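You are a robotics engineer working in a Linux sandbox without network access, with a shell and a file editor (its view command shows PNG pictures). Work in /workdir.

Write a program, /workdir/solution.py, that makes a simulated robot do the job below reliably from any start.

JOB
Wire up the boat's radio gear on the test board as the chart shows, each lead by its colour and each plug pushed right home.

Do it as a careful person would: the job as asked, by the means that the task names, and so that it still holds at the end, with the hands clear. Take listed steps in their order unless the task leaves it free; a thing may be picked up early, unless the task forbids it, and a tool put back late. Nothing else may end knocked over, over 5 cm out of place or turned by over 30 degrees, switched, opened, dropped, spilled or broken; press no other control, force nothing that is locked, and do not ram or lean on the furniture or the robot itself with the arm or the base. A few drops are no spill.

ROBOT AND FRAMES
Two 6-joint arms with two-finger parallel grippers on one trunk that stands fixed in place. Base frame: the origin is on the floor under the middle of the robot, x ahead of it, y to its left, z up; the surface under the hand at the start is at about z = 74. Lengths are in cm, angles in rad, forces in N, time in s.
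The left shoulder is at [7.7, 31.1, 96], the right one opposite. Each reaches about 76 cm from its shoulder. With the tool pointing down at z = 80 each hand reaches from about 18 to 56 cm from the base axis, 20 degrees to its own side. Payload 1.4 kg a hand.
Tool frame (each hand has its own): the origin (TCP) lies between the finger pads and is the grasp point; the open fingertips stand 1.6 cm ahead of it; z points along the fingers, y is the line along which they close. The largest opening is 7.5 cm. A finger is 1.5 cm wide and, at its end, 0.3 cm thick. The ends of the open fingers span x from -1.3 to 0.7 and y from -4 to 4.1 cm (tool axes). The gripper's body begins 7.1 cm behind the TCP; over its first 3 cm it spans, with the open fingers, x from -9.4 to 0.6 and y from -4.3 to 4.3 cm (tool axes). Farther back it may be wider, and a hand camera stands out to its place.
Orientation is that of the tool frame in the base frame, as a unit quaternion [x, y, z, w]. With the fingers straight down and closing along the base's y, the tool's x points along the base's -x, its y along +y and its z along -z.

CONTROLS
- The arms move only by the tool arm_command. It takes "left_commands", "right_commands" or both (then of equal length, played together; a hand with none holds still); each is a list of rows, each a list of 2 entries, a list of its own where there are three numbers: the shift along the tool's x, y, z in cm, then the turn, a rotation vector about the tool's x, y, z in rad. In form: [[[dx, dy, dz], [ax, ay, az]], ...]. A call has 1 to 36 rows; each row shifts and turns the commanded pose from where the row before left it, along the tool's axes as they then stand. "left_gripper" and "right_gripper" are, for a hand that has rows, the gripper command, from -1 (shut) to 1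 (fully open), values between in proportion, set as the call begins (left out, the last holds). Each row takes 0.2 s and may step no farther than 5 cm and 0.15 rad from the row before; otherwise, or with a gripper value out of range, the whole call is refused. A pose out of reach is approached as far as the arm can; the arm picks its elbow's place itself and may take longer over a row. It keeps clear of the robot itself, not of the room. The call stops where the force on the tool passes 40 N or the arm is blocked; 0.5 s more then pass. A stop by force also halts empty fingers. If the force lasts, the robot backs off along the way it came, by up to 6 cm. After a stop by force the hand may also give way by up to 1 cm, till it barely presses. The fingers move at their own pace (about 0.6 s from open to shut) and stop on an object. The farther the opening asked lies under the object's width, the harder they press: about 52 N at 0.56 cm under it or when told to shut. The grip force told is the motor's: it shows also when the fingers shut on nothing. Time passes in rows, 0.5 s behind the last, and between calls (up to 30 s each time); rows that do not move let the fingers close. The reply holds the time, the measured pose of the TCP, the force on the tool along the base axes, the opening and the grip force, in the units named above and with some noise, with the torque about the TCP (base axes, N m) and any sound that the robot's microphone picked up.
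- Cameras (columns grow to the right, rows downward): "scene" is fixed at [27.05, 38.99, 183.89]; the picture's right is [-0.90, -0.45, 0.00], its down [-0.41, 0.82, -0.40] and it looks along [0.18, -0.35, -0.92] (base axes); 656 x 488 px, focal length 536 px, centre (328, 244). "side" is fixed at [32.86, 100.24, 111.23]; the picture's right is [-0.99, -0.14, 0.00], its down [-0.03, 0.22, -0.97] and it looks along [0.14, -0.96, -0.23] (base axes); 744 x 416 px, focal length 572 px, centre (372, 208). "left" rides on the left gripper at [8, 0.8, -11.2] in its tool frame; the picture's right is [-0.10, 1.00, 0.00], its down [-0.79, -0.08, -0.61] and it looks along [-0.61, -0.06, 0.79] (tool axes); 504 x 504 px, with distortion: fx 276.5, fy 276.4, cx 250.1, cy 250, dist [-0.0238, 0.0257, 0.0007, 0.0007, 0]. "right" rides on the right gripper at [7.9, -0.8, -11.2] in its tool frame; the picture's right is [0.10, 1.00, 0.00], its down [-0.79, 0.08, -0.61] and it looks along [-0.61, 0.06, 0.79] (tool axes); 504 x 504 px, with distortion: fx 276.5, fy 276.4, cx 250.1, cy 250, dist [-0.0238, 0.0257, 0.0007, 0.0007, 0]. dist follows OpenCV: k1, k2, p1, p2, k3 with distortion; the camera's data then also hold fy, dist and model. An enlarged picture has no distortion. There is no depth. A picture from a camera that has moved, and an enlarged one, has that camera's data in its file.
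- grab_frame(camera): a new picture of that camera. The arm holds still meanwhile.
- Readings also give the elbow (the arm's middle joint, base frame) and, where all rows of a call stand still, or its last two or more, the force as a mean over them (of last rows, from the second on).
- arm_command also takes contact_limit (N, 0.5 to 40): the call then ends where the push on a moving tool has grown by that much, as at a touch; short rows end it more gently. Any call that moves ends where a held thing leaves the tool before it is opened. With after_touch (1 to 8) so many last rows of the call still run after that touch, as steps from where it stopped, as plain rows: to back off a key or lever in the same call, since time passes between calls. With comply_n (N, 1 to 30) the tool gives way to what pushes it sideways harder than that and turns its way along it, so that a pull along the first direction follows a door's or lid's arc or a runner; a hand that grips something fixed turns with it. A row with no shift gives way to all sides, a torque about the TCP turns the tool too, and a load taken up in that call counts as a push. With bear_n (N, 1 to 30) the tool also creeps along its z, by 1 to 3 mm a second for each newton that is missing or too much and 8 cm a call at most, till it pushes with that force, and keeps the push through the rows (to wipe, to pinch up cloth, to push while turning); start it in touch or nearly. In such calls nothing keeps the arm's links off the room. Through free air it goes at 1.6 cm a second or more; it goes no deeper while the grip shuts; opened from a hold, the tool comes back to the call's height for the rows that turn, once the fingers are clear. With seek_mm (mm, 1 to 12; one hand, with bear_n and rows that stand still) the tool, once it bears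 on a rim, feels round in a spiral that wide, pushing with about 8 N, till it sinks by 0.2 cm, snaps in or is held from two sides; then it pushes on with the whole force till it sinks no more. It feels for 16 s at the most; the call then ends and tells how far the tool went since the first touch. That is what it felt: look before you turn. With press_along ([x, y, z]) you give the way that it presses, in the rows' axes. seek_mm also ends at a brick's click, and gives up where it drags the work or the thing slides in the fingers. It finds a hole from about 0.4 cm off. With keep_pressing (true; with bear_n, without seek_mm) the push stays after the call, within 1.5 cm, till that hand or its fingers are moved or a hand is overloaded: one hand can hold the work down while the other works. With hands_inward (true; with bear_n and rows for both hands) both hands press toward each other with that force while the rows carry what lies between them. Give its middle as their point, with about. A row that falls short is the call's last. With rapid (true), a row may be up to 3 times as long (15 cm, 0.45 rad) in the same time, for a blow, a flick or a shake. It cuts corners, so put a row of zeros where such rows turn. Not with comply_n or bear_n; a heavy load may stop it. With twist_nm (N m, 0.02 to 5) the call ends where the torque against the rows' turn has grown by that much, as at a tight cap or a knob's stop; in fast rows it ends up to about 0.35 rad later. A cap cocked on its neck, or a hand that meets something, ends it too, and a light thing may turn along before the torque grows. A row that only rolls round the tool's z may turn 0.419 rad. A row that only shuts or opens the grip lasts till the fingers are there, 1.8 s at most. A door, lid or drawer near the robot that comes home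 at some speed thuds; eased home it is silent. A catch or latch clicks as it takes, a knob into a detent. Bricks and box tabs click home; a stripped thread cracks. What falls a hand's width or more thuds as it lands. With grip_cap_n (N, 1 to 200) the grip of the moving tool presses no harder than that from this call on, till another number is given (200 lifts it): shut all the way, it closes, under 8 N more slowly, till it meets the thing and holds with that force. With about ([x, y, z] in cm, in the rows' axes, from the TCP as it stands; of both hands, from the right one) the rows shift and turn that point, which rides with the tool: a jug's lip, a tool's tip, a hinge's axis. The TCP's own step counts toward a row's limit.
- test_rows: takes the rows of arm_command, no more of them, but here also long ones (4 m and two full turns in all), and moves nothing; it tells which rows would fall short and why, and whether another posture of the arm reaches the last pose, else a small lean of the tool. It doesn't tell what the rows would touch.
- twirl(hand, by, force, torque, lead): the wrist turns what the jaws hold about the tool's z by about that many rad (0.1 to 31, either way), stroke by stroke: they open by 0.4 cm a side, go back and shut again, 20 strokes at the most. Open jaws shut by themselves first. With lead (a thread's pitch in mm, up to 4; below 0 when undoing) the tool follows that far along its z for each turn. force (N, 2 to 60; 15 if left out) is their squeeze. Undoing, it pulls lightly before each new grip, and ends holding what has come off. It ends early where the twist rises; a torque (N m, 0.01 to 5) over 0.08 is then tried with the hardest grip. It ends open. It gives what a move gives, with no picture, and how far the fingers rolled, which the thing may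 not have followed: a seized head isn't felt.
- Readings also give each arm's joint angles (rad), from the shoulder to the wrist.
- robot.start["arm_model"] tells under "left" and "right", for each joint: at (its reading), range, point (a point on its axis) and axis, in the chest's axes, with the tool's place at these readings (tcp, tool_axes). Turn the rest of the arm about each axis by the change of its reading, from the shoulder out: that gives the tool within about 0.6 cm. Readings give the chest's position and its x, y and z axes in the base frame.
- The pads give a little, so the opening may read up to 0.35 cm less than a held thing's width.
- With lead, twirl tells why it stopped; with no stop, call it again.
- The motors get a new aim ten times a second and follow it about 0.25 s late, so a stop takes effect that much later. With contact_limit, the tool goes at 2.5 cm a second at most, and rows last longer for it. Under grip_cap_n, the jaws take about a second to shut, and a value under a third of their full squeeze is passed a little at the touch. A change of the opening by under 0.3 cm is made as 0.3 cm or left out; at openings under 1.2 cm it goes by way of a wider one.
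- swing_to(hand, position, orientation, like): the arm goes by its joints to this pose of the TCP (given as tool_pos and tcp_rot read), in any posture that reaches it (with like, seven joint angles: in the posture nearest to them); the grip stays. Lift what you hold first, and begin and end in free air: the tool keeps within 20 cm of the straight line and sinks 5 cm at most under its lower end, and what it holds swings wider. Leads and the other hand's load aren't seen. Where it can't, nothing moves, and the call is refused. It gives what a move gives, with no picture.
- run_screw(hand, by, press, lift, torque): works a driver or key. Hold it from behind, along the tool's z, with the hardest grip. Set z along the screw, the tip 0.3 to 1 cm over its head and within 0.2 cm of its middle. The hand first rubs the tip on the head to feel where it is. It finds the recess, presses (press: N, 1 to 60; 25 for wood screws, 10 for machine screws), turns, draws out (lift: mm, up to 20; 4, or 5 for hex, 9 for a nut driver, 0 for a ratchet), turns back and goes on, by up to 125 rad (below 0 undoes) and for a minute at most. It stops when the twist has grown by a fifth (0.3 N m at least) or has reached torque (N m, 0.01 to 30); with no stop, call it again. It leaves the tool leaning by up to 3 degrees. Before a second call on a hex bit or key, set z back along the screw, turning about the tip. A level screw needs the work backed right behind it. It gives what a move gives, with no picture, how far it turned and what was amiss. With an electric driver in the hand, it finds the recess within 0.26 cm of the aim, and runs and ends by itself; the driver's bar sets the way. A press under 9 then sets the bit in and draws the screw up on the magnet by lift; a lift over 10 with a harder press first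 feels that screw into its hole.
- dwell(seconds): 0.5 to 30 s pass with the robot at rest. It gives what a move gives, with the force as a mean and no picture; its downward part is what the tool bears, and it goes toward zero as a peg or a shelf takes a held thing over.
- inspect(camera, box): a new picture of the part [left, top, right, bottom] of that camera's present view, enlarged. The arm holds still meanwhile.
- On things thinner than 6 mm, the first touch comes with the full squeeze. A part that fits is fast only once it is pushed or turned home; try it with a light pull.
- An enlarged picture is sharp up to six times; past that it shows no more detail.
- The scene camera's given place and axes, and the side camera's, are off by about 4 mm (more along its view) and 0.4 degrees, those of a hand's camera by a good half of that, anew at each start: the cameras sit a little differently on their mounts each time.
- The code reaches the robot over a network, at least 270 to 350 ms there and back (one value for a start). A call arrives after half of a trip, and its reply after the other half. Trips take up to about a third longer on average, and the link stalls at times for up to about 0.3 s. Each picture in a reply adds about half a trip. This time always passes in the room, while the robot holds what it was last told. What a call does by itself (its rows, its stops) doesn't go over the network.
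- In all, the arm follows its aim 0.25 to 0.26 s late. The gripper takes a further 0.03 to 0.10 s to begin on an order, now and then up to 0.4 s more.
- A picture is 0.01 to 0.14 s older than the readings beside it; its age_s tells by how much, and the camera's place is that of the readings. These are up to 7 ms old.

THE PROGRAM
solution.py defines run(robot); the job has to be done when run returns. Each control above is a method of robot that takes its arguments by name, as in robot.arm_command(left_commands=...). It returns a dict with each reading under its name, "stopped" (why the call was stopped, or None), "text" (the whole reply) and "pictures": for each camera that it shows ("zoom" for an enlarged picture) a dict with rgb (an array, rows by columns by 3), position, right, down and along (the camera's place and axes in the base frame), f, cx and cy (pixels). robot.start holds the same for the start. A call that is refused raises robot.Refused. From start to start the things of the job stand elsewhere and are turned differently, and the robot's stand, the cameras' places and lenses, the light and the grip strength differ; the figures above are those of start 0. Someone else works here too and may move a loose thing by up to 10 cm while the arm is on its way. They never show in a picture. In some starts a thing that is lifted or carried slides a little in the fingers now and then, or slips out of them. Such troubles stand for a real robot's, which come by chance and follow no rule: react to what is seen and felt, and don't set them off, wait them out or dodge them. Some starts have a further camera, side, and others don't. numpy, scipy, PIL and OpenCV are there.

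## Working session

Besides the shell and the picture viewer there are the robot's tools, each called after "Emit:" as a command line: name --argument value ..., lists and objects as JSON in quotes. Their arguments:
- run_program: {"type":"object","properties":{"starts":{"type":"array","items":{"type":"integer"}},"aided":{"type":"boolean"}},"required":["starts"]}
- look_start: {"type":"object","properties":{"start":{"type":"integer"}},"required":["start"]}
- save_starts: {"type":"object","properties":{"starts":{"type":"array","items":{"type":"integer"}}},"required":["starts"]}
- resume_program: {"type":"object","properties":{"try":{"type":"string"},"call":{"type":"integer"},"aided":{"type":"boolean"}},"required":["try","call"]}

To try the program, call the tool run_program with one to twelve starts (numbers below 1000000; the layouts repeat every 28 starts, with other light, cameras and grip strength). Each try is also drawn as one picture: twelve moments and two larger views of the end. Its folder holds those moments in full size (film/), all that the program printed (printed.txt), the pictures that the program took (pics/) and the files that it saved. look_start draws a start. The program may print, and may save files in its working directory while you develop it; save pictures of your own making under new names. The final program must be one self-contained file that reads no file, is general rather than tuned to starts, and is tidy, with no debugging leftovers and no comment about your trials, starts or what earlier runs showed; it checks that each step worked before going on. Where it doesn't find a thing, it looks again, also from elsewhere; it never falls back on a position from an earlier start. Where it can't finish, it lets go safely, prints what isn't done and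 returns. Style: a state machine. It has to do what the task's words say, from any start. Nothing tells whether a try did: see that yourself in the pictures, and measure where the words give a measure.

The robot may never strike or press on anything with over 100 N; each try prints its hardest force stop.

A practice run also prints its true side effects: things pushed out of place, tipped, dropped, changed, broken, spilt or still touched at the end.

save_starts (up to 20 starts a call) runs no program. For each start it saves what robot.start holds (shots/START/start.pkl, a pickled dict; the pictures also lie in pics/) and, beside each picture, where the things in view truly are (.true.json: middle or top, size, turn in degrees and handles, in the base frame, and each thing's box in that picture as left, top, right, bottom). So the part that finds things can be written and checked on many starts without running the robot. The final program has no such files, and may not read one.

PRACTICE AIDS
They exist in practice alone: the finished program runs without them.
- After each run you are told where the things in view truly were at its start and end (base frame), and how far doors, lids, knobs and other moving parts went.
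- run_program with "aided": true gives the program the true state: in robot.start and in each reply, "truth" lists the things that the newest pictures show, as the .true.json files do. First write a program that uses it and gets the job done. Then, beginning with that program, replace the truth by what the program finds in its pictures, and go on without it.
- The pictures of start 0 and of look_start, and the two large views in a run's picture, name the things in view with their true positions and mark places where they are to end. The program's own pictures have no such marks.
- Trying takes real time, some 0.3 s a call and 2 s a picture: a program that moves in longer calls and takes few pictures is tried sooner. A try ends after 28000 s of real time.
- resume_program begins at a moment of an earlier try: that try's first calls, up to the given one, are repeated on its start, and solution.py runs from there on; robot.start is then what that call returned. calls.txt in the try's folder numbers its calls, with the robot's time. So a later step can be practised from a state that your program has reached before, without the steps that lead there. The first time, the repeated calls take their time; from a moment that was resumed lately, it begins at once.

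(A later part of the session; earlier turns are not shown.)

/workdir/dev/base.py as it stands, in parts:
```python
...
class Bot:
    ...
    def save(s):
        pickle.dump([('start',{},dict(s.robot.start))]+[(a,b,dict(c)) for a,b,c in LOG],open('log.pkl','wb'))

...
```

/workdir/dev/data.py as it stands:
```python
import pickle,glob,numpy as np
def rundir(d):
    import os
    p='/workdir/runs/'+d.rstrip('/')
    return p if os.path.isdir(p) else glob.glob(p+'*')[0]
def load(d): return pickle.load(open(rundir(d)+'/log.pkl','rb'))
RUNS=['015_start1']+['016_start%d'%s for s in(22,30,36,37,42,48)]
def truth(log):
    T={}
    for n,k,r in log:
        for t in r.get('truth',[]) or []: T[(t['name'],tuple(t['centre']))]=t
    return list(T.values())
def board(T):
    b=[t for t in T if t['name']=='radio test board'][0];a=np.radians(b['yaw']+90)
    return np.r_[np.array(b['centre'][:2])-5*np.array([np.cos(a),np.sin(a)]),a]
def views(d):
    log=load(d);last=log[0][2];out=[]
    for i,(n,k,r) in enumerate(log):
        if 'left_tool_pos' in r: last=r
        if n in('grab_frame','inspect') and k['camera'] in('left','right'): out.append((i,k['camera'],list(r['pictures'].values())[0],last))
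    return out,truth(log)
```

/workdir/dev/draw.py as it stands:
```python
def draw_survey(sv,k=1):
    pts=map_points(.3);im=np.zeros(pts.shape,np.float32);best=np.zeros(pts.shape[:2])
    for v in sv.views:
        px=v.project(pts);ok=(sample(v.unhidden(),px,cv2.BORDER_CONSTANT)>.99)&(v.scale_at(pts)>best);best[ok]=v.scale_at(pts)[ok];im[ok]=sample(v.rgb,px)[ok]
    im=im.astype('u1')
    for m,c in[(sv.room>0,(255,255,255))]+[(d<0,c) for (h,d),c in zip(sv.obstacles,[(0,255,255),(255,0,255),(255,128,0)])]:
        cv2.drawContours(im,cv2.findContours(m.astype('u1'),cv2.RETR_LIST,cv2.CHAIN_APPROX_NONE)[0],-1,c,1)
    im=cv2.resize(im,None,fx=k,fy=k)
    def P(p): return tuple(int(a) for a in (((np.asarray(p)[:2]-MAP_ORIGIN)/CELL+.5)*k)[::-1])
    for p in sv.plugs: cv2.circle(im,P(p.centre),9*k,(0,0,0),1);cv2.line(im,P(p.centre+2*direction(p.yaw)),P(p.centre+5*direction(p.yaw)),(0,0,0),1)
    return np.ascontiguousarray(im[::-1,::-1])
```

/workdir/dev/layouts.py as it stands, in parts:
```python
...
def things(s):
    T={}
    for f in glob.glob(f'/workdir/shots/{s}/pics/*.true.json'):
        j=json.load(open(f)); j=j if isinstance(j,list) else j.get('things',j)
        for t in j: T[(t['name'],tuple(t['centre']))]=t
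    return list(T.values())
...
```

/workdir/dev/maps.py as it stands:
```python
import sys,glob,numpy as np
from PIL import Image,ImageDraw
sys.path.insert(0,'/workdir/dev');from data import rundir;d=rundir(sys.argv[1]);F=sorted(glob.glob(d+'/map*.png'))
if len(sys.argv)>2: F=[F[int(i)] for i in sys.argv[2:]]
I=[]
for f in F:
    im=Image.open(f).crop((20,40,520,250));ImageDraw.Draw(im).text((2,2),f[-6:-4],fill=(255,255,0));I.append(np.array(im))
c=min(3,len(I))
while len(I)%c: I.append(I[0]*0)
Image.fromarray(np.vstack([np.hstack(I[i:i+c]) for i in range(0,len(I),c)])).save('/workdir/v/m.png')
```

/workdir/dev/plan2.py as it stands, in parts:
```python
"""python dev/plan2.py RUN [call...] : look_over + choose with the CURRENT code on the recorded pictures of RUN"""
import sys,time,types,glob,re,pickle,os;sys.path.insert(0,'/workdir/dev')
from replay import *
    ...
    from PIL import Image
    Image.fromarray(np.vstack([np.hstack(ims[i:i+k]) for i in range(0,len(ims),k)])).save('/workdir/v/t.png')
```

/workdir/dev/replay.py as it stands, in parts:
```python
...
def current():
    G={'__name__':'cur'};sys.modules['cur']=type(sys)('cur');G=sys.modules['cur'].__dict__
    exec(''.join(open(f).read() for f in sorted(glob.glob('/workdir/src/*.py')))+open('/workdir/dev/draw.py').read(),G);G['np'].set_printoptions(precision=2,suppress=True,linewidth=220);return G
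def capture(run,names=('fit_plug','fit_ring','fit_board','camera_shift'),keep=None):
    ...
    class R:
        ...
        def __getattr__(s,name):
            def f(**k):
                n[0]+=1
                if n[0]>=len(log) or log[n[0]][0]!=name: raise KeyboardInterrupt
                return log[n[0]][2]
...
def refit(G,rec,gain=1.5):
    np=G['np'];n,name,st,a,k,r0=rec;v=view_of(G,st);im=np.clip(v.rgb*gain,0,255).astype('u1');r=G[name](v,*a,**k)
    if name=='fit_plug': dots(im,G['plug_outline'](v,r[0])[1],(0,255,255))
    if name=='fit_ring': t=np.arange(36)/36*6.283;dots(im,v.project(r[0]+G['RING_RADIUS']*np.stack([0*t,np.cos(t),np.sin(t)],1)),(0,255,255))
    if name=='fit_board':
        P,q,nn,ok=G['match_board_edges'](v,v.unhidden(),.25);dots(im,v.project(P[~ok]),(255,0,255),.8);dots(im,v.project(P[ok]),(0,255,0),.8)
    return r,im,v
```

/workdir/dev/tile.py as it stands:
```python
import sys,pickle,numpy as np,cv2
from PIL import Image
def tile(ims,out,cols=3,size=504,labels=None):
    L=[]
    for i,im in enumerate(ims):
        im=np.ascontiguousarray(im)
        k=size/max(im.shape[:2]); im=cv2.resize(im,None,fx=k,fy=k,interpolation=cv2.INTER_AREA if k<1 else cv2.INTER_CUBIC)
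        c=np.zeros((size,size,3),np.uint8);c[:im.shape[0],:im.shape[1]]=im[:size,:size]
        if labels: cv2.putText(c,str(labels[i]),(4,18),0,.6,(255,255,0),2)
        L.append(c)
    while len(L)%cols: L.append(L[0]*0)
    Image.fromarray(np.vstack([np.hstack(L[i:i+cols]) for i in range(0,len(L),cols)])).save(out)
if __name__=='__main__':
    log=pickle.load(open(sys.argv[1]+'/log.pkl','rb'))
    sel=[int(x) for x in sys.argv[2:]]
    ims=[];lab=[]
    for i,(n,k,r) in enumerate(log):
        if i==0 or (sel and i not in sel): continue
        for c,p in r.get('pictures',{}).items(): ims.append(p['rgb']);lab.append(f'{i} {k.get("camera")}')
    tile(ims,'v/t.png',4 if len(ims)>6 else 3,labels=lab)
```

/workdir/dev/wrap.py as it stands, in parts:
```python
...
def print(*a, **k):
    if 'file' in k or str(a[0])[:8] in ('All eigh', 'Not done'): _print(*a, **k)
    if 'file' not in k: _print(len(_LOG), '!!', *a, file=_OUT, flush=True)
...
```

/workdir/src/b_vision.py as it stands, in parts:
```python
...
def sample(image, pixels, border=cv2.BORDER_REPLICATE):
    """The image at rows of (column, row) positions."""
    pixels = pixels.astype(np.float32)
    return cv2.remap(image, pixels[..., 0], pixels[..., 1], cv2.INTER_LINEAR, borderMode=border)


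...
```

View /workdir/v/m.png

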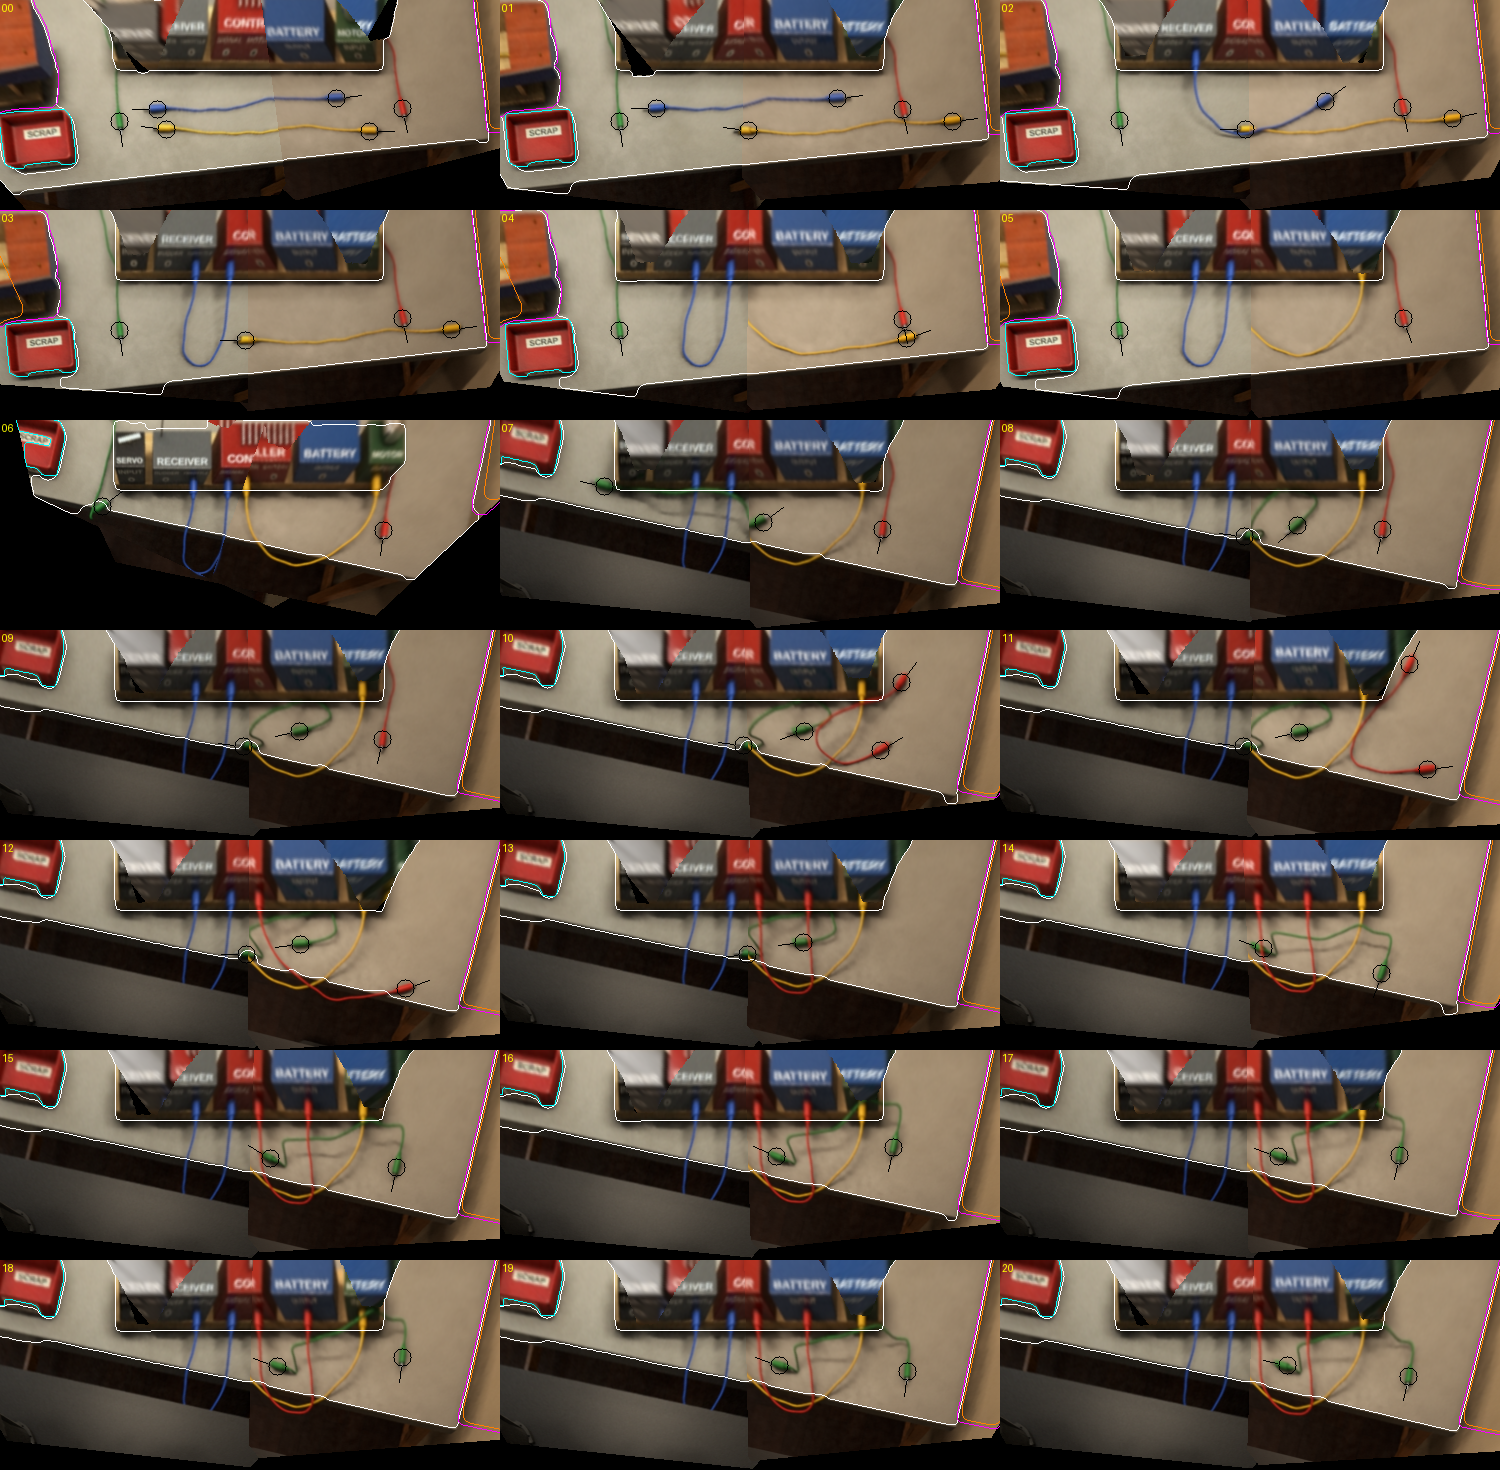

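```bash
cd /workdir && awk '$1>=164 && $1<=204' runs/033_start16/dev.txt | grep -v -E 'seated\?|view|camera shift|refit' | cut -c1-130 | head -50; python - <<'EOF'
import sys;sys.path.insert(0,'dev')
from data import *
log=load('033_start16')
for i in range(172,186):
    r=log[i][2]
    if 'left_tool_pos' in r: print(i,r['left_tool_pos'],r['left_contact_force'],r['left_grip_width'],r.get('heard'))
EOF
```

```text
164 board [48.73 -1.06] -5.59 skews [-0.02  0.39 -0.   -0.7   2.57 -4.31] [ 0.05 -0.46 -0.18  1.76 -1.97 -3.54]
164 plugs g(-10.2,26.0,-174|1.26) r(-7.8,-30.8,-162|1.19) seated [12.0, 5.8, 0.8, -22.65]
164 == choose real 437 t 337.10
164 TASK green [-10.2  26. ] -174.00 left [20.  0.  0.] True 3.20 cost 4.54 socket None ('spot', array([-10.2,  21.6]), 72) [-23. 
164 == take real 438 t 337.10
169 hover 0.80 [-0.07  0.21  0.1 ] [ 1.   -1.17]
170 above [ 0.07 -0.08  0.12]
171 down [ 0.04 -0.02  0.11] [-1.6, -0.7, 10.3]
172 shut [ 0.15 -0.07  0.1 ] 1.06
173 == lay_down real 456 t 355.60
175 tow 0.50
176 tow 0.78
177 tow 0.75
178 tow 0.74
179 tow 0.72
180 tow 1.40
181 tow 1.02
182 tow 1.01
183 tow 2.37
184 STOPPED arm_command stopped in row 8 (left hand): the force on the tool passed its limit at 42 N (the readings are from after 
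184 !! lay_down: arm_command stopped: stopped in row 8 (left hand): the force on the tool passed its limit at 42 N (the readings a
184 == recover real 509 t 375.10
185 TASK green [-12.36  22.16] 74.00 left [20.  0.  0.] True 3.20 cost 0 socket None ('spot', array([-10.27,  26.21]), -173) None 
185 == lay_down real 512 t 376.80
186 tow 1.40
187 tow 1.46
188 tow 1.77
189 tow 2.15
190 tow 2.46
191 tow 3.19
192 tow 4.09
192 !! lay_down: the lead is caught
192 == recover real 539 t 387.40
193 TASK green [-14.3   22.59] 156.00 left [20.  0.  0.] True 3.20 cost 0 socket None ('spot', array([-14.3 ,  22.59]), 156) None 
193 == lay_down real 542 t 389.10
194 tow 2.09
195 tow 1.00
196 tow 0.59
197 tow 1.09
198 STOPPED arm_command stopped in row 3 (left hand): the force on the tool passed its limit at 52 N (the readings are from after 
198 !! lay_down: arm_command stopped: stopped in row 3 (left hand): the force on the tool passed its limit at 52 N (the readings a
198 == recover real 557 t 396.10
199 TASK green [-14.41  22.26] 156.00 left [20.  0.  0.] True 3.20 cost 0 socket None ('spot', array([-10.27,  26.21]), -173) None
199 == lay_down real 560 t 397.80
200 tow 1.93
201 tow 1.69
202 tow 2.45
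203 tow 3.56
203 !! lay_down: the lead is caught
203 == recover real 574 t 404.20
172 [40.7, 25.54, 75.93] [-1.6, -0.8, 8.4] 1.06 None
173 [40.92, 25.64, 78.15] [2.9, -0.2, -2.4] 1.06 None
174 [27.56, 30.73, 102.22] [0.0, -0.2, -1.0] 1.06 None
175 [27.74, 30.7, 101.52] [-0.2, 0.1, 1.2] 1.06 None
176 [27.67, 29.87, 99.2] [-0.9, -0.5, 1.4] 1.06 None
177 [28.07, 29.08, 96.5] [-0.8, 0.6, 0.9] 1.06 None
178 [28.9, 28.05, 93.82] [-0.6, 0.9, 2.0] 1.06 None
179 [30.0, 26.91, 90.96] [-1.2, 0.5, 1.2] 1.06 None
180 [31.2, 25.89, 87.71] [-2.1, -0.1, 0.0] 1.06 None
181 [34.22, 24.45, 85.34] [-2.3, 1.0, 0.2] 1.06 None
182 [38.52, 22.82, 83.33] [-3.2, 0.9, 3.6] 1.06 None
183 [38.75, 22.71, 83.15] [-4.8, 2.8, 9.1] 1.06 None
184 [38.61, 22.78, 82.96] [0.1, -0.1, 8.2] 1.1 None
185 [38.51, 22.81, 82.98] [-1.4, 0.9, 4.6] 1.1 None
```

View /workdir/runs/033_start16/film.png

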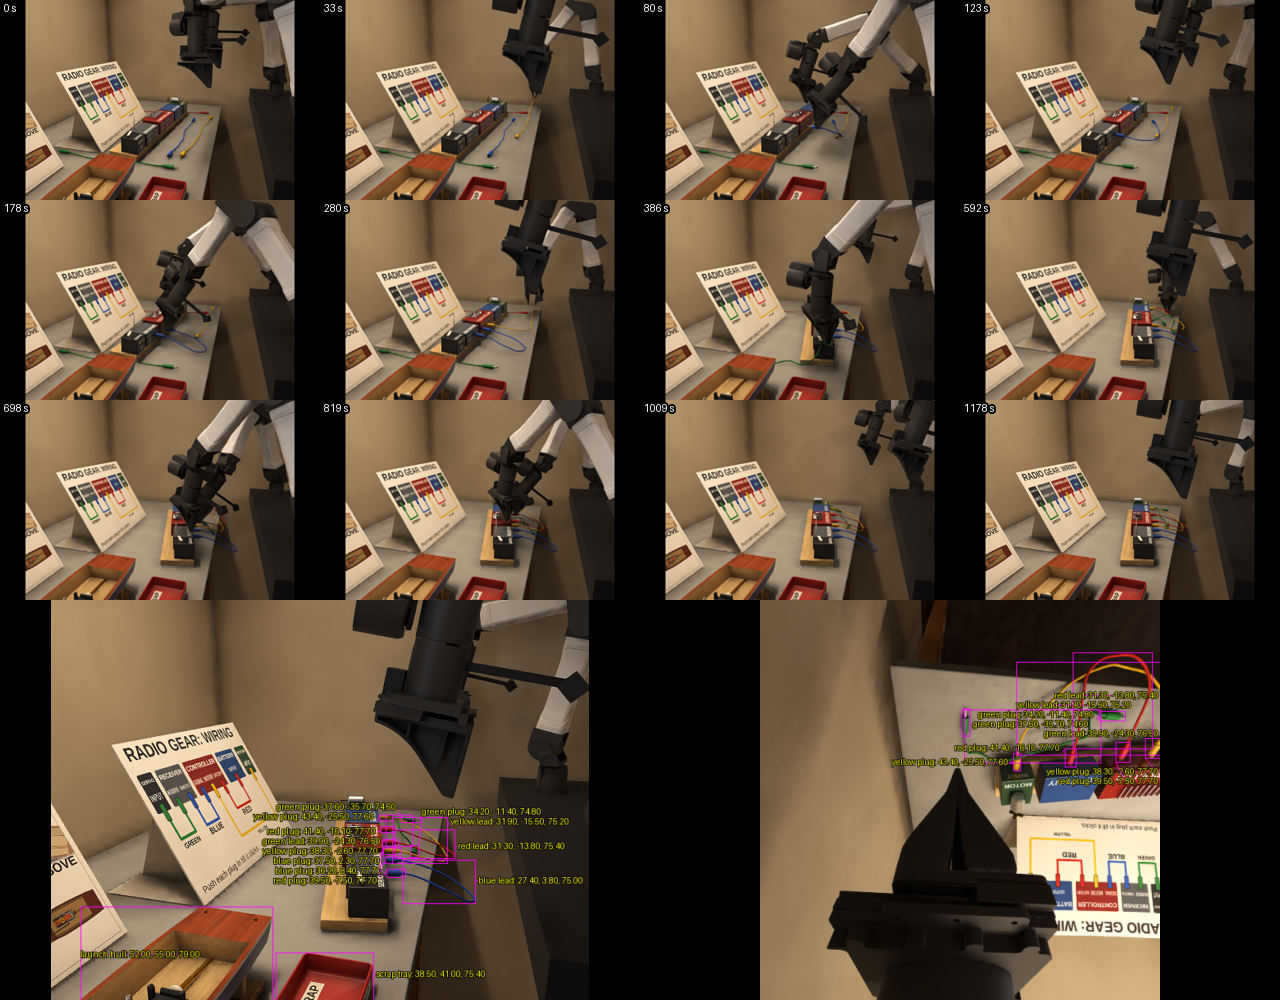

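```bash
cd /workdir && cat dev/layouts.py | head -30; python dev/layouts.py | cut -c1-200 | head -30
```

```text
import json,glob,numpy as np
def things(s):
    T={}
    for f in glob.glob(f'/workdir/shots/{s}/pics/*.true.json'):
        j=json.load(open(f)); j=j if isinstance(j,list) else j.get('things',j)
        for t in j: T[(t['name'],tuple(t['centre']))]=t
    return list(T.values())
if __name__=='__main__':
  np.set_printoptions(precision=1,suppress=True,linewidth=220)
  for s in range(28):
    T=things(s)
    b=[t for t in T if t['name']=='radio test board']
    if not b: print(s,'no board');continue
    b=b[0];a=np.radians(b['yaw']+90)
    M=np.array([[np.cos(a),np.sin(a)],[-np.sin(a),np.cos(a)]]);o=np.array(b['centre'][:2])-5*M[0]
    out=f'{s:2d} o={o} yaw={b["yaw"]+90:3.0f} '
    for c in('blue','yellow','green','red'):
        P=sorted([(M@(np.array(t['centre'][:2])-o)).tolist()+[(t['yaw']+90-np.degrees(a)+180)%360-180] for t in T if t['name']==c+' plug'],key=lambda p:-p[1] if c in('blue','yellow') else p[0])
        out+=c[0]+':'+''.join('(%.1f,%.0f,%.0f)'%tuple(p) for p in P)+' '
    for t in T:
        if t['name'] in('scrap tray',) or 'boat' in t['name'] or 'hull' in t['name']: out+=f' {t["name"][:5]}{M@(np.array(t["centre"][:2])-o)}'
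    print(out)
 0 o=[50.9 -3. ] yaw=  7 b:(-3.3,21,82)(-8.2,-15,-98) y:(-9.0,24,77)(-17.9,-16,-103) g:(-10.3,30,168)(25.4,22,-13) r:(-16.9,-27,161)(17.4,-38,-19)  scrap[-7.  45.2]
1 no board
 2 o=[ 48.1 -15.9] yaw=  2 b:(-21.2,14,115)(-10.8,-19,-99) y:(-11.8,21,107)(-18.8,-16,-55) g:(-6.4,33,171)(29.8,28,-9) r:(-13.1,-38,-172)(22.6,-33,8)  scrap[-13.1  42.4]
3 no board
 4 o=[ 47.4 -10.3] yaw=  1 b:(-9.2,19,87)(-11.1,-17,-93) y:(-15.3,15,88)(-16.9,-26,-92) g:(-11.4,30,178)(25.2,29,-2) r:(-12.0,-25,177)(24.0,-27,-3)  scrap[-13.2  41.5]
 5 o=[50.4 -4.6] yaw= -3 b:(-14.7,13,93)(-13.0,-24,-87) y:(-6.6,24,90)(-6.7,-17,-90) g:(-18.7,27,-176)(17.9,30,4) r:(-9.9,-30,-171)(25.7,-24,9)  scrap[-19.   39.7]
 6 o=[ 52.2 -15. ] yaw=  9 b:(-7.0,13,81)(-12.7,-24,-99) y:(-6.6,22,73)(-18.7,-17,-107) g:(-5.6,29,176)(30.8,27,-4) r:(-22.7,-33,-178)  scrap[-7.1 42.6]
7 no board
 8 o=[47. -6.] yaw=-10 b:(-20.9,16,102)(-5.7,-17,-69) y:(-19.4,23,109)(-11.2,-17,-72) g:(-14.0,24,-167)(21.6,32,13) r:(-6.2,-33,-168)(29.2,-26,12)  scrap[-20.6  39.1]
9 no board
10 o=[48.6 -5.7] yaw= -7 b:(-13.2,9,103)(-5.1,-27,-77) y:(-18.4,13,93)(-16.6,-28,-87) g:(-22.8,30,-180)(13.8,30,0) r:(-15.0,-36,-172)(20.7,-31,8)  scrap[-20.1  39.5] launc[-8.4 55.1]
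11 o=[45.8 -5.9] yaw= -3 b:(-9.0,25,96)(-5.2,-12,-84) y:(-17.6,16,90)(-17.2,-25,-90) g:(-18.1,31,-178)(18.5,32,2) r:(-13.3,-35,-168)(22.1,-28,12)  scrap[-14.5  41.2]
12 o=[45.5 -7.4] yaw= -8 b:(-10.1,19,97)(-5.9,-17,-83) y:(-15.8,21,96)(-11.8,-20,-84) g:(-13.3,30,178)(23.3,29,-2) r:(-8.5,-32,-180)(27.6,-32,0)  scrap[-18.   41.3]
13 no board
14 no board
15 o=[48.5  2.4] yaw= -6 b:(-14.0,12,106)(-3.9,-23,-74) y:(-20.4,15,93)(-18.0,-26,-87) g:(-21.8,33,-177)(14.8,35,3) r:(-12.1,-32,179)(24.0,-33,-1)  scrap[-19.5  41.8]
16 o=[48.5 -1.1] yaw= -6 b:(-7.8,19,93)(-5.7,-18,-87) y:(-11.6,17,89)(-12.3,-24,-91) g:(-10.5,26,-173)(25.8,30,7) r:(-8.0,-31,-167)(27.0,-22,14)  scrap[-14.4  40.8]
17 o=[46.9 -3.7] yaw= -4 b:(-5.6,13,88)(-6.6,-23,-92) y:(-14.7,13,90)(-14.5,-29,-90) g:(-14.9,29,175)(21.6,26,-5) r:(-5.9,-30,172)(29.9,-35,-8)  scrap[-16.1  38.6]
18 o=[48.5 -1.3] yaw= -2 b:(-11.9,17,96)(-8.3,-20,-84) y:(-11.4,24,101)(-3.3,-16,-79) g:(-20.2,27,-172)(16.1,33,8) r:(-15.4,-36,-173)(20.4,-31,7)  scrap[-16.5  41.8]
19 o=[49.4 -4.1] yaw=  0 b:(-6.2,21,89)(-6.7,-16,-91) y:(-14.5,16,87)(-16.7,-25,-93) g:(-6.6,32,179) r:(-6.1,-31,177)  scrap[-10.9  40.1]
20 o=[ 49.9 -14.8] yaw=  7 b:(-3.5,25,83)(-8.0,-11,-97) y:(-13.0,21,95)(-9.7,-20,-85) g:(-10.7,29,178)(25.8,28,-2) r:(-10.9,-35,-177)(25.2,-33,3)  scrap[-6.4 41.9]
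21 o=[45.2 -7.1] yaw= -7 b:(-11.3,21,101)(-4.4,-15,-79) y:(-17.7,18,95)(-14.1,-23,-85) g:(-19.5,31,-174)(16.9,35,6) r:(-5.8,-29,-167)(29.4,-21,13)  scrap[-16.9  41.3]
22 no board
23 o=[ 47.9 -15. ] yaw=  4 b:(-3.8,16,84)(-7.9,-20,-96) y:(-8.8,16,82)(-14.8,-25,-98) g:(-9.4,32,174)(27.0,28,-6) r:(-15.2,-30,-178)(21.0,-29,2)  scrap[-6.5 41.6]
24 no board
25 o=[49.4  0.8] yaw= -1 b:(-14.4,6,103)(-6.2,-30,-77) y:(-14.9,26,90)(-14.9,-15,-90) g:(-6.6,24,-179)(30.0,25,1) r:(-15.7,-33,173)(20.2,-38,-7)  scrap[-16.6  39.9]
26 o=[ 46.  -11.5] yaw= -1 b:(-4.4,16,89)(-5.2,-21,-91) y:(-12.8,23,83)(-17.7,-18,-97) g:(-4.1,35,174) r:(-16.0,-31,173)(19.9,-36,-7)  scrap[-13.2  42.3]
27 o=[48.8 -5. ] yaw= -6 b:(-14.5,10,109)(-3.9,-26,-73) y:(-12.5,20,88)(-13.6,-21,-92) g:(-19.7,25,-171)(16.4,30,9) r:(-14.7,-30,-178)(21.5,-28,2)  scrap[-19.5  39.2]
```

```bash
cd /workdir && cat > /tmp/t2.py <<'EOF'
import sys,pickle,numpy as np,cv2;sys.path.insert(0,'/workdir/dev')
from layouts import things
from tile import tile
ims=[];lab=[]
for s in (16,25,21,4):
    S=pickle.load(open(f'/workdir/shots/{s}/start.pkl','rb'));T=things(s)
    b=[t for t in T if t['name']=='radio test board'][0];a=np.radians(b['yaw']+90);print(s,b['centre'],b.get('size'))
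    M=np.array([[np.cos(a),np.sin(a)],[-np.sin(a),np.cos(a)]]);o=np.array(b['centre'][:2])-5*M[0]
    p=S['pictures']['scene']
    for yc in (26,-26):
        X,Y=np.meshgrid(np.linspace(32,-14,460),np.linspace(yc+12,yc-12,240),indexing='ij')
        P=np.dstack([o[0]+X*M[0,0]+Y*M[1,0],o[1]+X*M[0,1]+Y*M[1,1],np.full(X.shape,74.3)])-p['position']
        z=P@p['along'];u=p['cx']+p['f']*(P@p['right'])/z;v=p['cy']+p['f']*(P@p['down'])/z
        im=cv2.remap(p['rgb'],u.astype('f4'),v.astype('f4'),cv2.INTER_CUBIC);cv2.putText(im,str(s),(3,20),0,.7,(255,255,0),2);ims.append(im)
from PIL import Image
Image.fromarray(np.hstack(ims)).save('/workdir/v/t.png')
EOF
python /tmp/t2.py
```

```text
16 [53.5, -1.6, 80.4] [53.0, 10.1, 12.5]
25 [54.4, 0.7, 80.4] [53.0, 10.1, 12.5]
21 [50.2, -7.7, 80.3] [53.0, 10.1, 12.5]
4 [52.4, -10.2, 80.3] [53.0, 10.1, 12.5]
```

View /workdir/v/t.png

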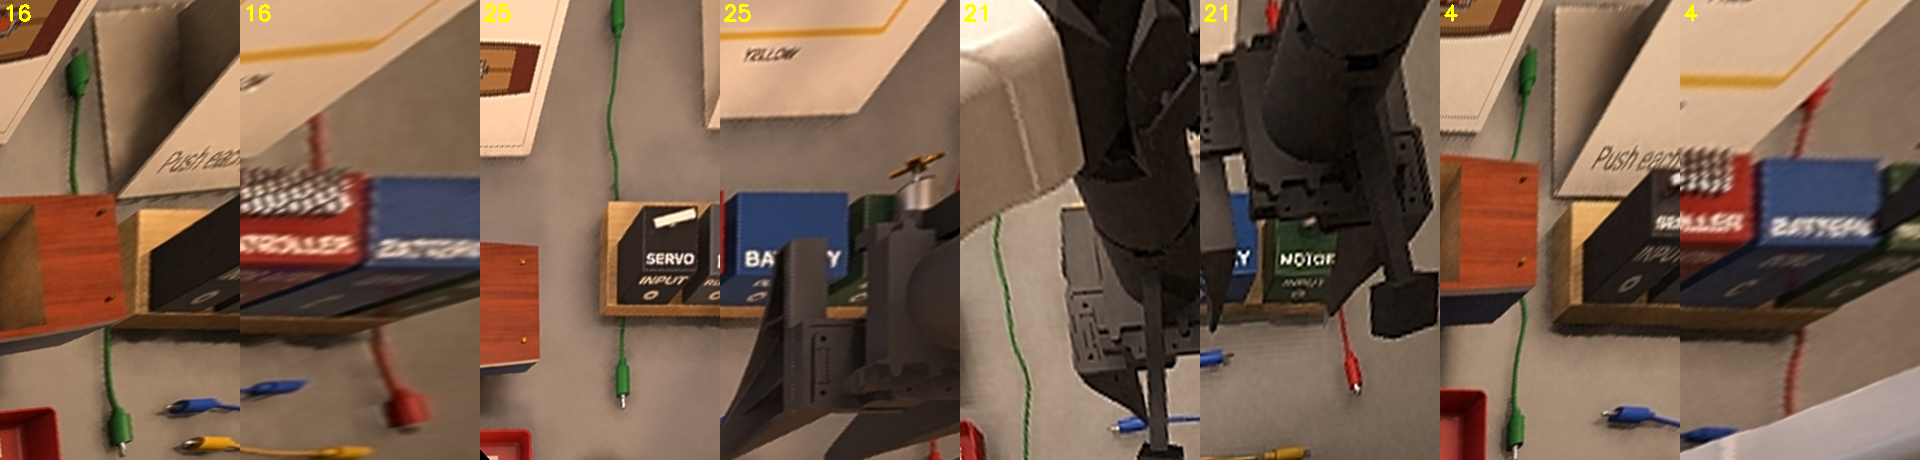

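```bash
cd /workdir && cat dev/fits.py | head -20; awk '$1>=196 && $1<=253' runs/033_start10/dev.txt | grep -E ' (hold|hover|shut|down) ' | cut -c1-110; grep -E ' hold ' runs/033_start10/dev.txt | awk '$1>340' | head -8 | cut -c1-100; grep -E ' hold ' runs/033_start13/dev.txt | head -3 | cut -c1-100;  grep -E ' hold ' runs/033_start15/dev.txt | awk '$1>170 && $1<183' | cut -c1-100
```

```text
"""python dev/fits.py RUN name:call ... -> v/t.png with the present code's fits"""
import sys;sys.path.insert(0,'/workdir/dev')
from replay import *
G=current();G['dev']=lambda *a:None;np=G['np']
ims=[];lab=[]
for arg in sys.argv[1:]:
    if ':' not in arg: C=cached(arg);continue
    name,n=arg.split(':')
    for rec in C:
        if rec[0]==int(n) and name in rec[1]:
            r,im,v=refit(G,rec,1.3);print(arg,r);ims.append(im);lab.append(arg)
tile(ims,'/workdir/v/t.png',4 if len(ims)>6 else 3,size=400 if len(ims)>6 else 504,labels=lab)
197 hover 0.78 [-0.99 -1.45 -0.96] [  3.2  -19.72]
199 down [ 0.08 -0.01  0.06] [0.5, 1.6, 5.0]
200 shut [ 0.34 -0.15  0.  ] 1.09
202 hold [ 0.02 -0.05  0.04] [-1.01  2.44] 0.30 1.09
220 hover 0.38 [-0.45 -0.77 -0.4 ] [-10.01  -0.49]
224 down [ 0.15 -0.16 -0.58] [0.9, -0.2, 1.2]
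225 down [ 0.2  -0.22 -0.85] [1.0, 1.0, 6.2]
226 shut [ 0.66 -0.65 -0.85] 1.13
228 hold [ 0.5  -0.04  0.14] [-2.47 -5.63] 0.14 1.12
246 hover 0.80 [-0.23 -1.37 -1.12] [  8.96 -13.12]
250 down [ 0.02 -0.24  0.13] [-0.3, 2.5, 5.5]
251 shut [ 0.09 -0.29  0.14] 1.07
253 hold [ 0.16  0.04 -0.04] [ -3.88 -13.37] 0.41 1.07
351 hold [-0.04 -0.07  0.02] [-1.45  1.1 ] 0.29 1.10
399 hold [ 0.03 -0.04  0.07] [  0.83 -11.51] 0.63 1.09
431 hold [-0.25  0.06  0.04] [-1.25  2.56] 0.57 1.09
434 hold [-0.2   0.06  0.07] [-0.46  2.43] 0.74 1.09
439 hold [-0.18  0.04  0.06] [-0.28  2.48] 0.81 1.09
441 hold [-0.2   0.07  0.04] [-0.22  2.22] 0.76 1.09
464 hold [-0.09  0.05  0.02] [0.38 1.04] 0.74 1.07
467 hold [0.03 0.1  0.05] [-0.37  0.84] 0.79 1.09
109 hold [ 0.15 -0.01  0.04] [ 0.11 -1.25] 0.02 1.07
133 hold [-0.11  0.01  0.12] [0.76 7.87] 0.76 1.10
136 hold [-0.17  0.04  0.1 ] [0.83 8.08] 0.62 1.10
178 hold [0.65 0.05 0.17] [-1.12 -5.16] 0.43 1.09
181 hold [1.01 0.09 0.36] [-0.02  7.71] 0.76 1.09
```

```bash
cd /workdir && python dev/fits.py 033_start10 plug:202 plug:228 plug:253 plug:351 plug:399 plug:246 033_start13 plug:109 033_start15 plug:178 2>&1 | cut -c1-120
```

```text
(no output)
```

View /workdir/v/t.png

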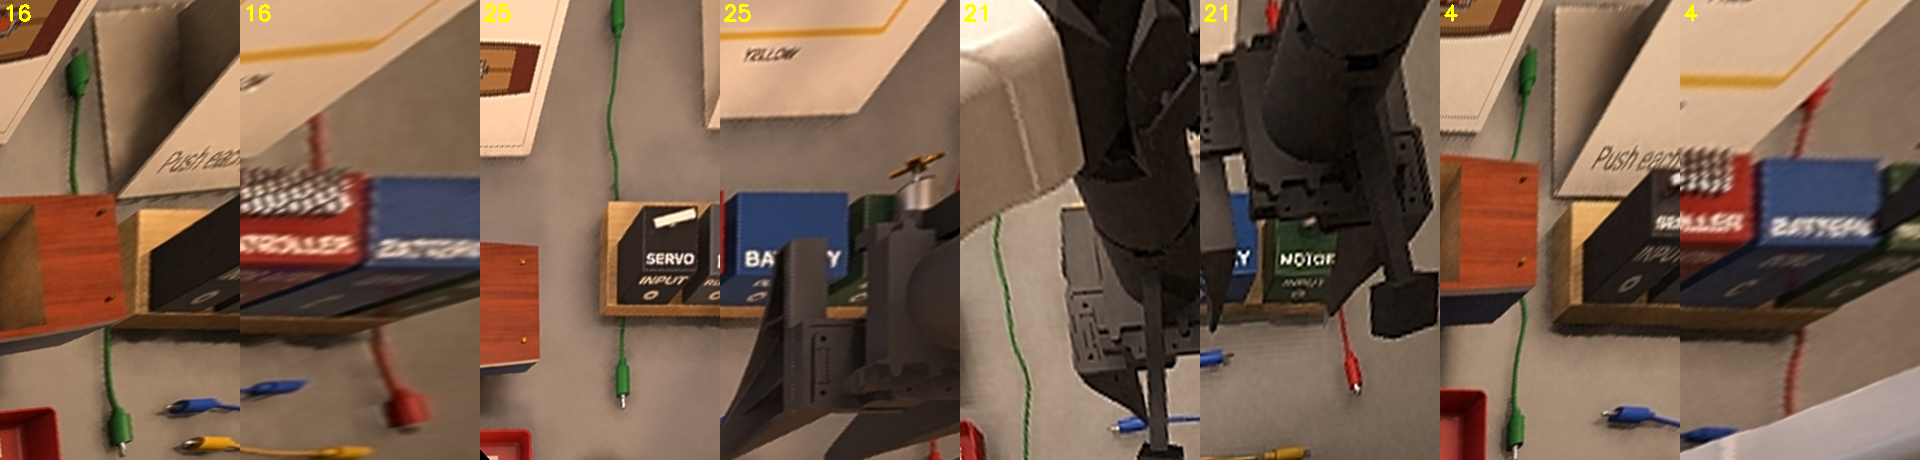

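```bash
cd /workdir && rm -f /tmp/cap_*.pkl; cat > dev/fits.py <<'EOF'
"""python dev/fits.py RUN name:call ... [RUN name:call ...] -> v/t.png with the present code's fits"""
import sys,os;sys.path.insert(0,'/workdir/dev')
from replay import *
G=current();G['dev']=lambda *a:None;np=G['np']
want={}
for arg in sys.argv[1:]:
    if ':' not in arg: run=arg;want[run]=[];continue
    name,n=arg.split(':');want[run].append((name,int(n)))
ims=[];lab=[]
for run,W in want.items():
    f=f'/tmp/cap_{run}.pkl';C=pickle.load(open(f,'rb')) if os.path.exists(f) else []
    need={n for _,n in W}-{r[0] for r in C}
    if need: C+=capture(run,keep=need);pickle.dump(C,open(f,'wb'))
    for name,n in W:
        R=[refit(G,rec,1.3) for rec in C if rec[0]==n and name in rec[1]]
        r,im,v=max(R,key=lambda x:x[0] if np.isscalar(x[0]) else x[0][1]);print(run,name,n,r);ims.append(im);lab.append(f'{run[-2:]} {n}')
tile(ims,'/workdir/v/t.png',4 if len(ims)>6 else 3,size=400 if len(ims)>6 else 504,labels=lab)
EOF
sed -i "s/if n\[0\]>=len(log) or log\[n\[0\]\]\[0\]!=name: raise KeyboardInterrupt/if n[0]>=len(log) or log[n[0]][0]!=name or (keep and n[0]>max(keep)): raise KeyboardInterrupt/" dev/replay.py
time python dev/fits.py 033_start10 plug:202 plug:228 plug:253 plug:351 plug:399 plug:246 033_start13 plug:109 033_start15 plug:178 2>&1 | cut -c1-120
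```

```text
033_start10 plug 202 (array([ 0.02, -0.05,  0.04, -0.02,  0.04]), np.float64(0.3023255813953488))
033_start10 plug 228 (array([ 0.5 , -0.04,  0.14, -0.04, -0.1 ]), np.float64(0.14285714285714285))
033_start10 plug 253 (array([ 0.16,  0.04, -0.04, -0.07, -0.23]), np.float64(0.4090909090909091))
033_start10 plug 351 (array([-0.04, -0.07,  0.02, -0.03,  0.02]), np.float64(0.2857142857142857))
033_start10 plug 399 (array([ 0.03, -0.04,  0.07,  0.01, -0.2 ]), np.float64(0.627906976744186))
033_start10 plug 246 (array([-16.63,   2.83,  -0.52,  -2.15,  -0.23]), np.float64(0.8026315789473685))
033_start13 plug 109 (array([ 0.15, -0.01,  0.04,  0.  , -0.02]), np.float64(0.023809523809523808))
033_start15 plug 178 (array([ 0.65,  0.05,  0.17, -0.02, -0.09]), np.float64(0.42857142857142855))
real	0m55.833s
user	0m52.632s
sys	0m2.599s
```

View /workdir/v/t.png

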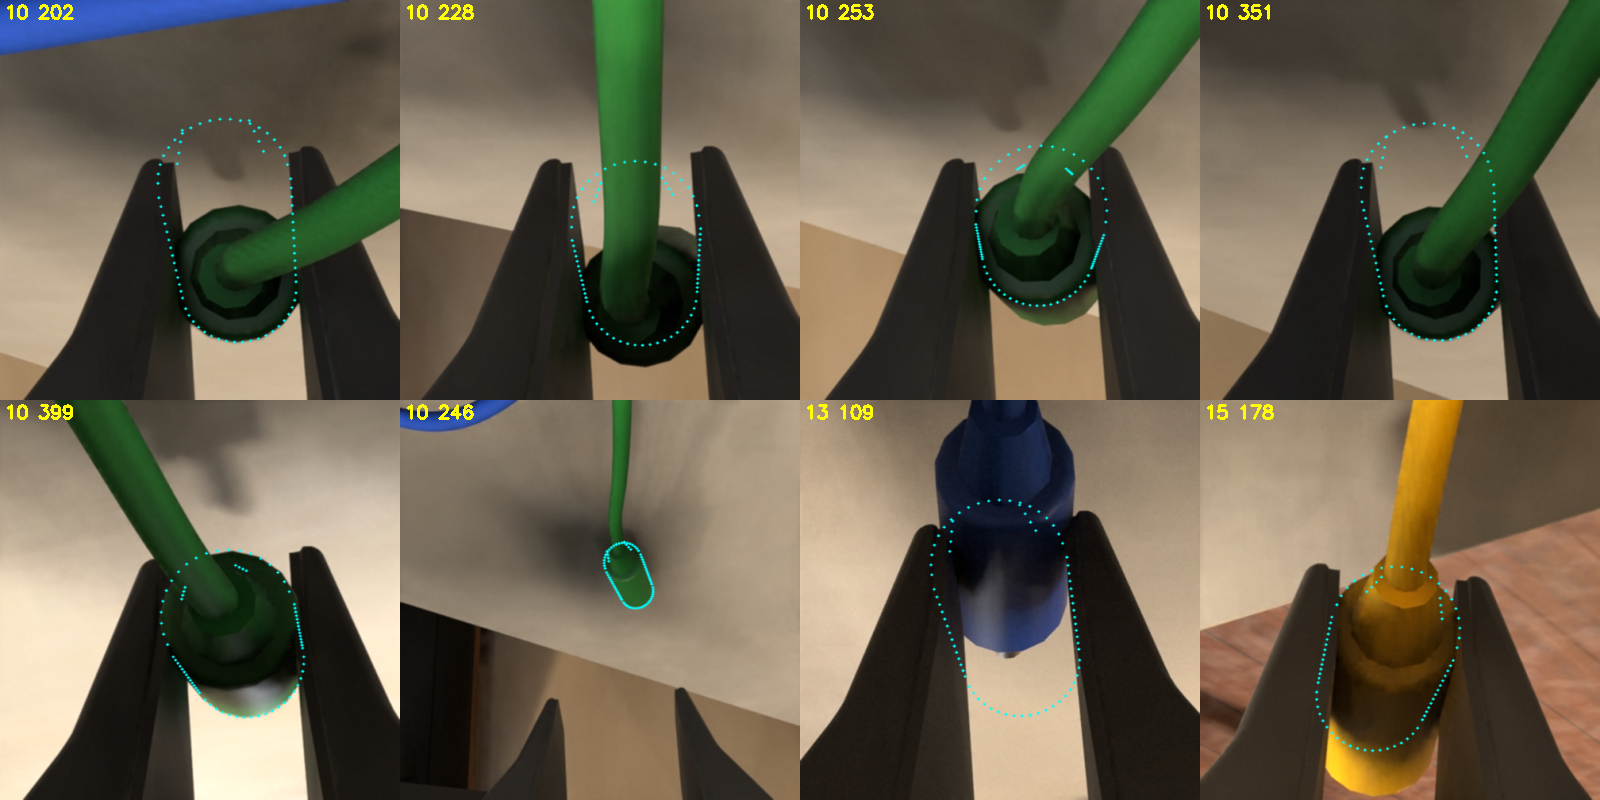

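```bash
cd /workdir && python dev/maps.py 033_start10 5 6 7 9 10 11 13 14 15; awk '$1>=167 && $1<=192' runs/033_start10/dev.txt | grep -E ' (tow|laid|hover|shut|down) ' | cut -c1-110 | tr '\n' ';'
```

```text
172 hover 0.82 [-0.72  0.65 -0.85] [-0.6  -0.68];174 down [-0.25  0.09 -0.06] [-0.2, -1.5, 13.4];175 shut [-0.19 -0.44 -0.23] 1.10;178 tow 0.61;179 tow 0.44;180 tow 0.51;181 tow 0.62;182 tow 0.70;183 tow 0.65;184 tow 0.62;185 laid [ 0.34 -0.31  0.13] 1.10 [0.1, -0.2, 0.5];
```

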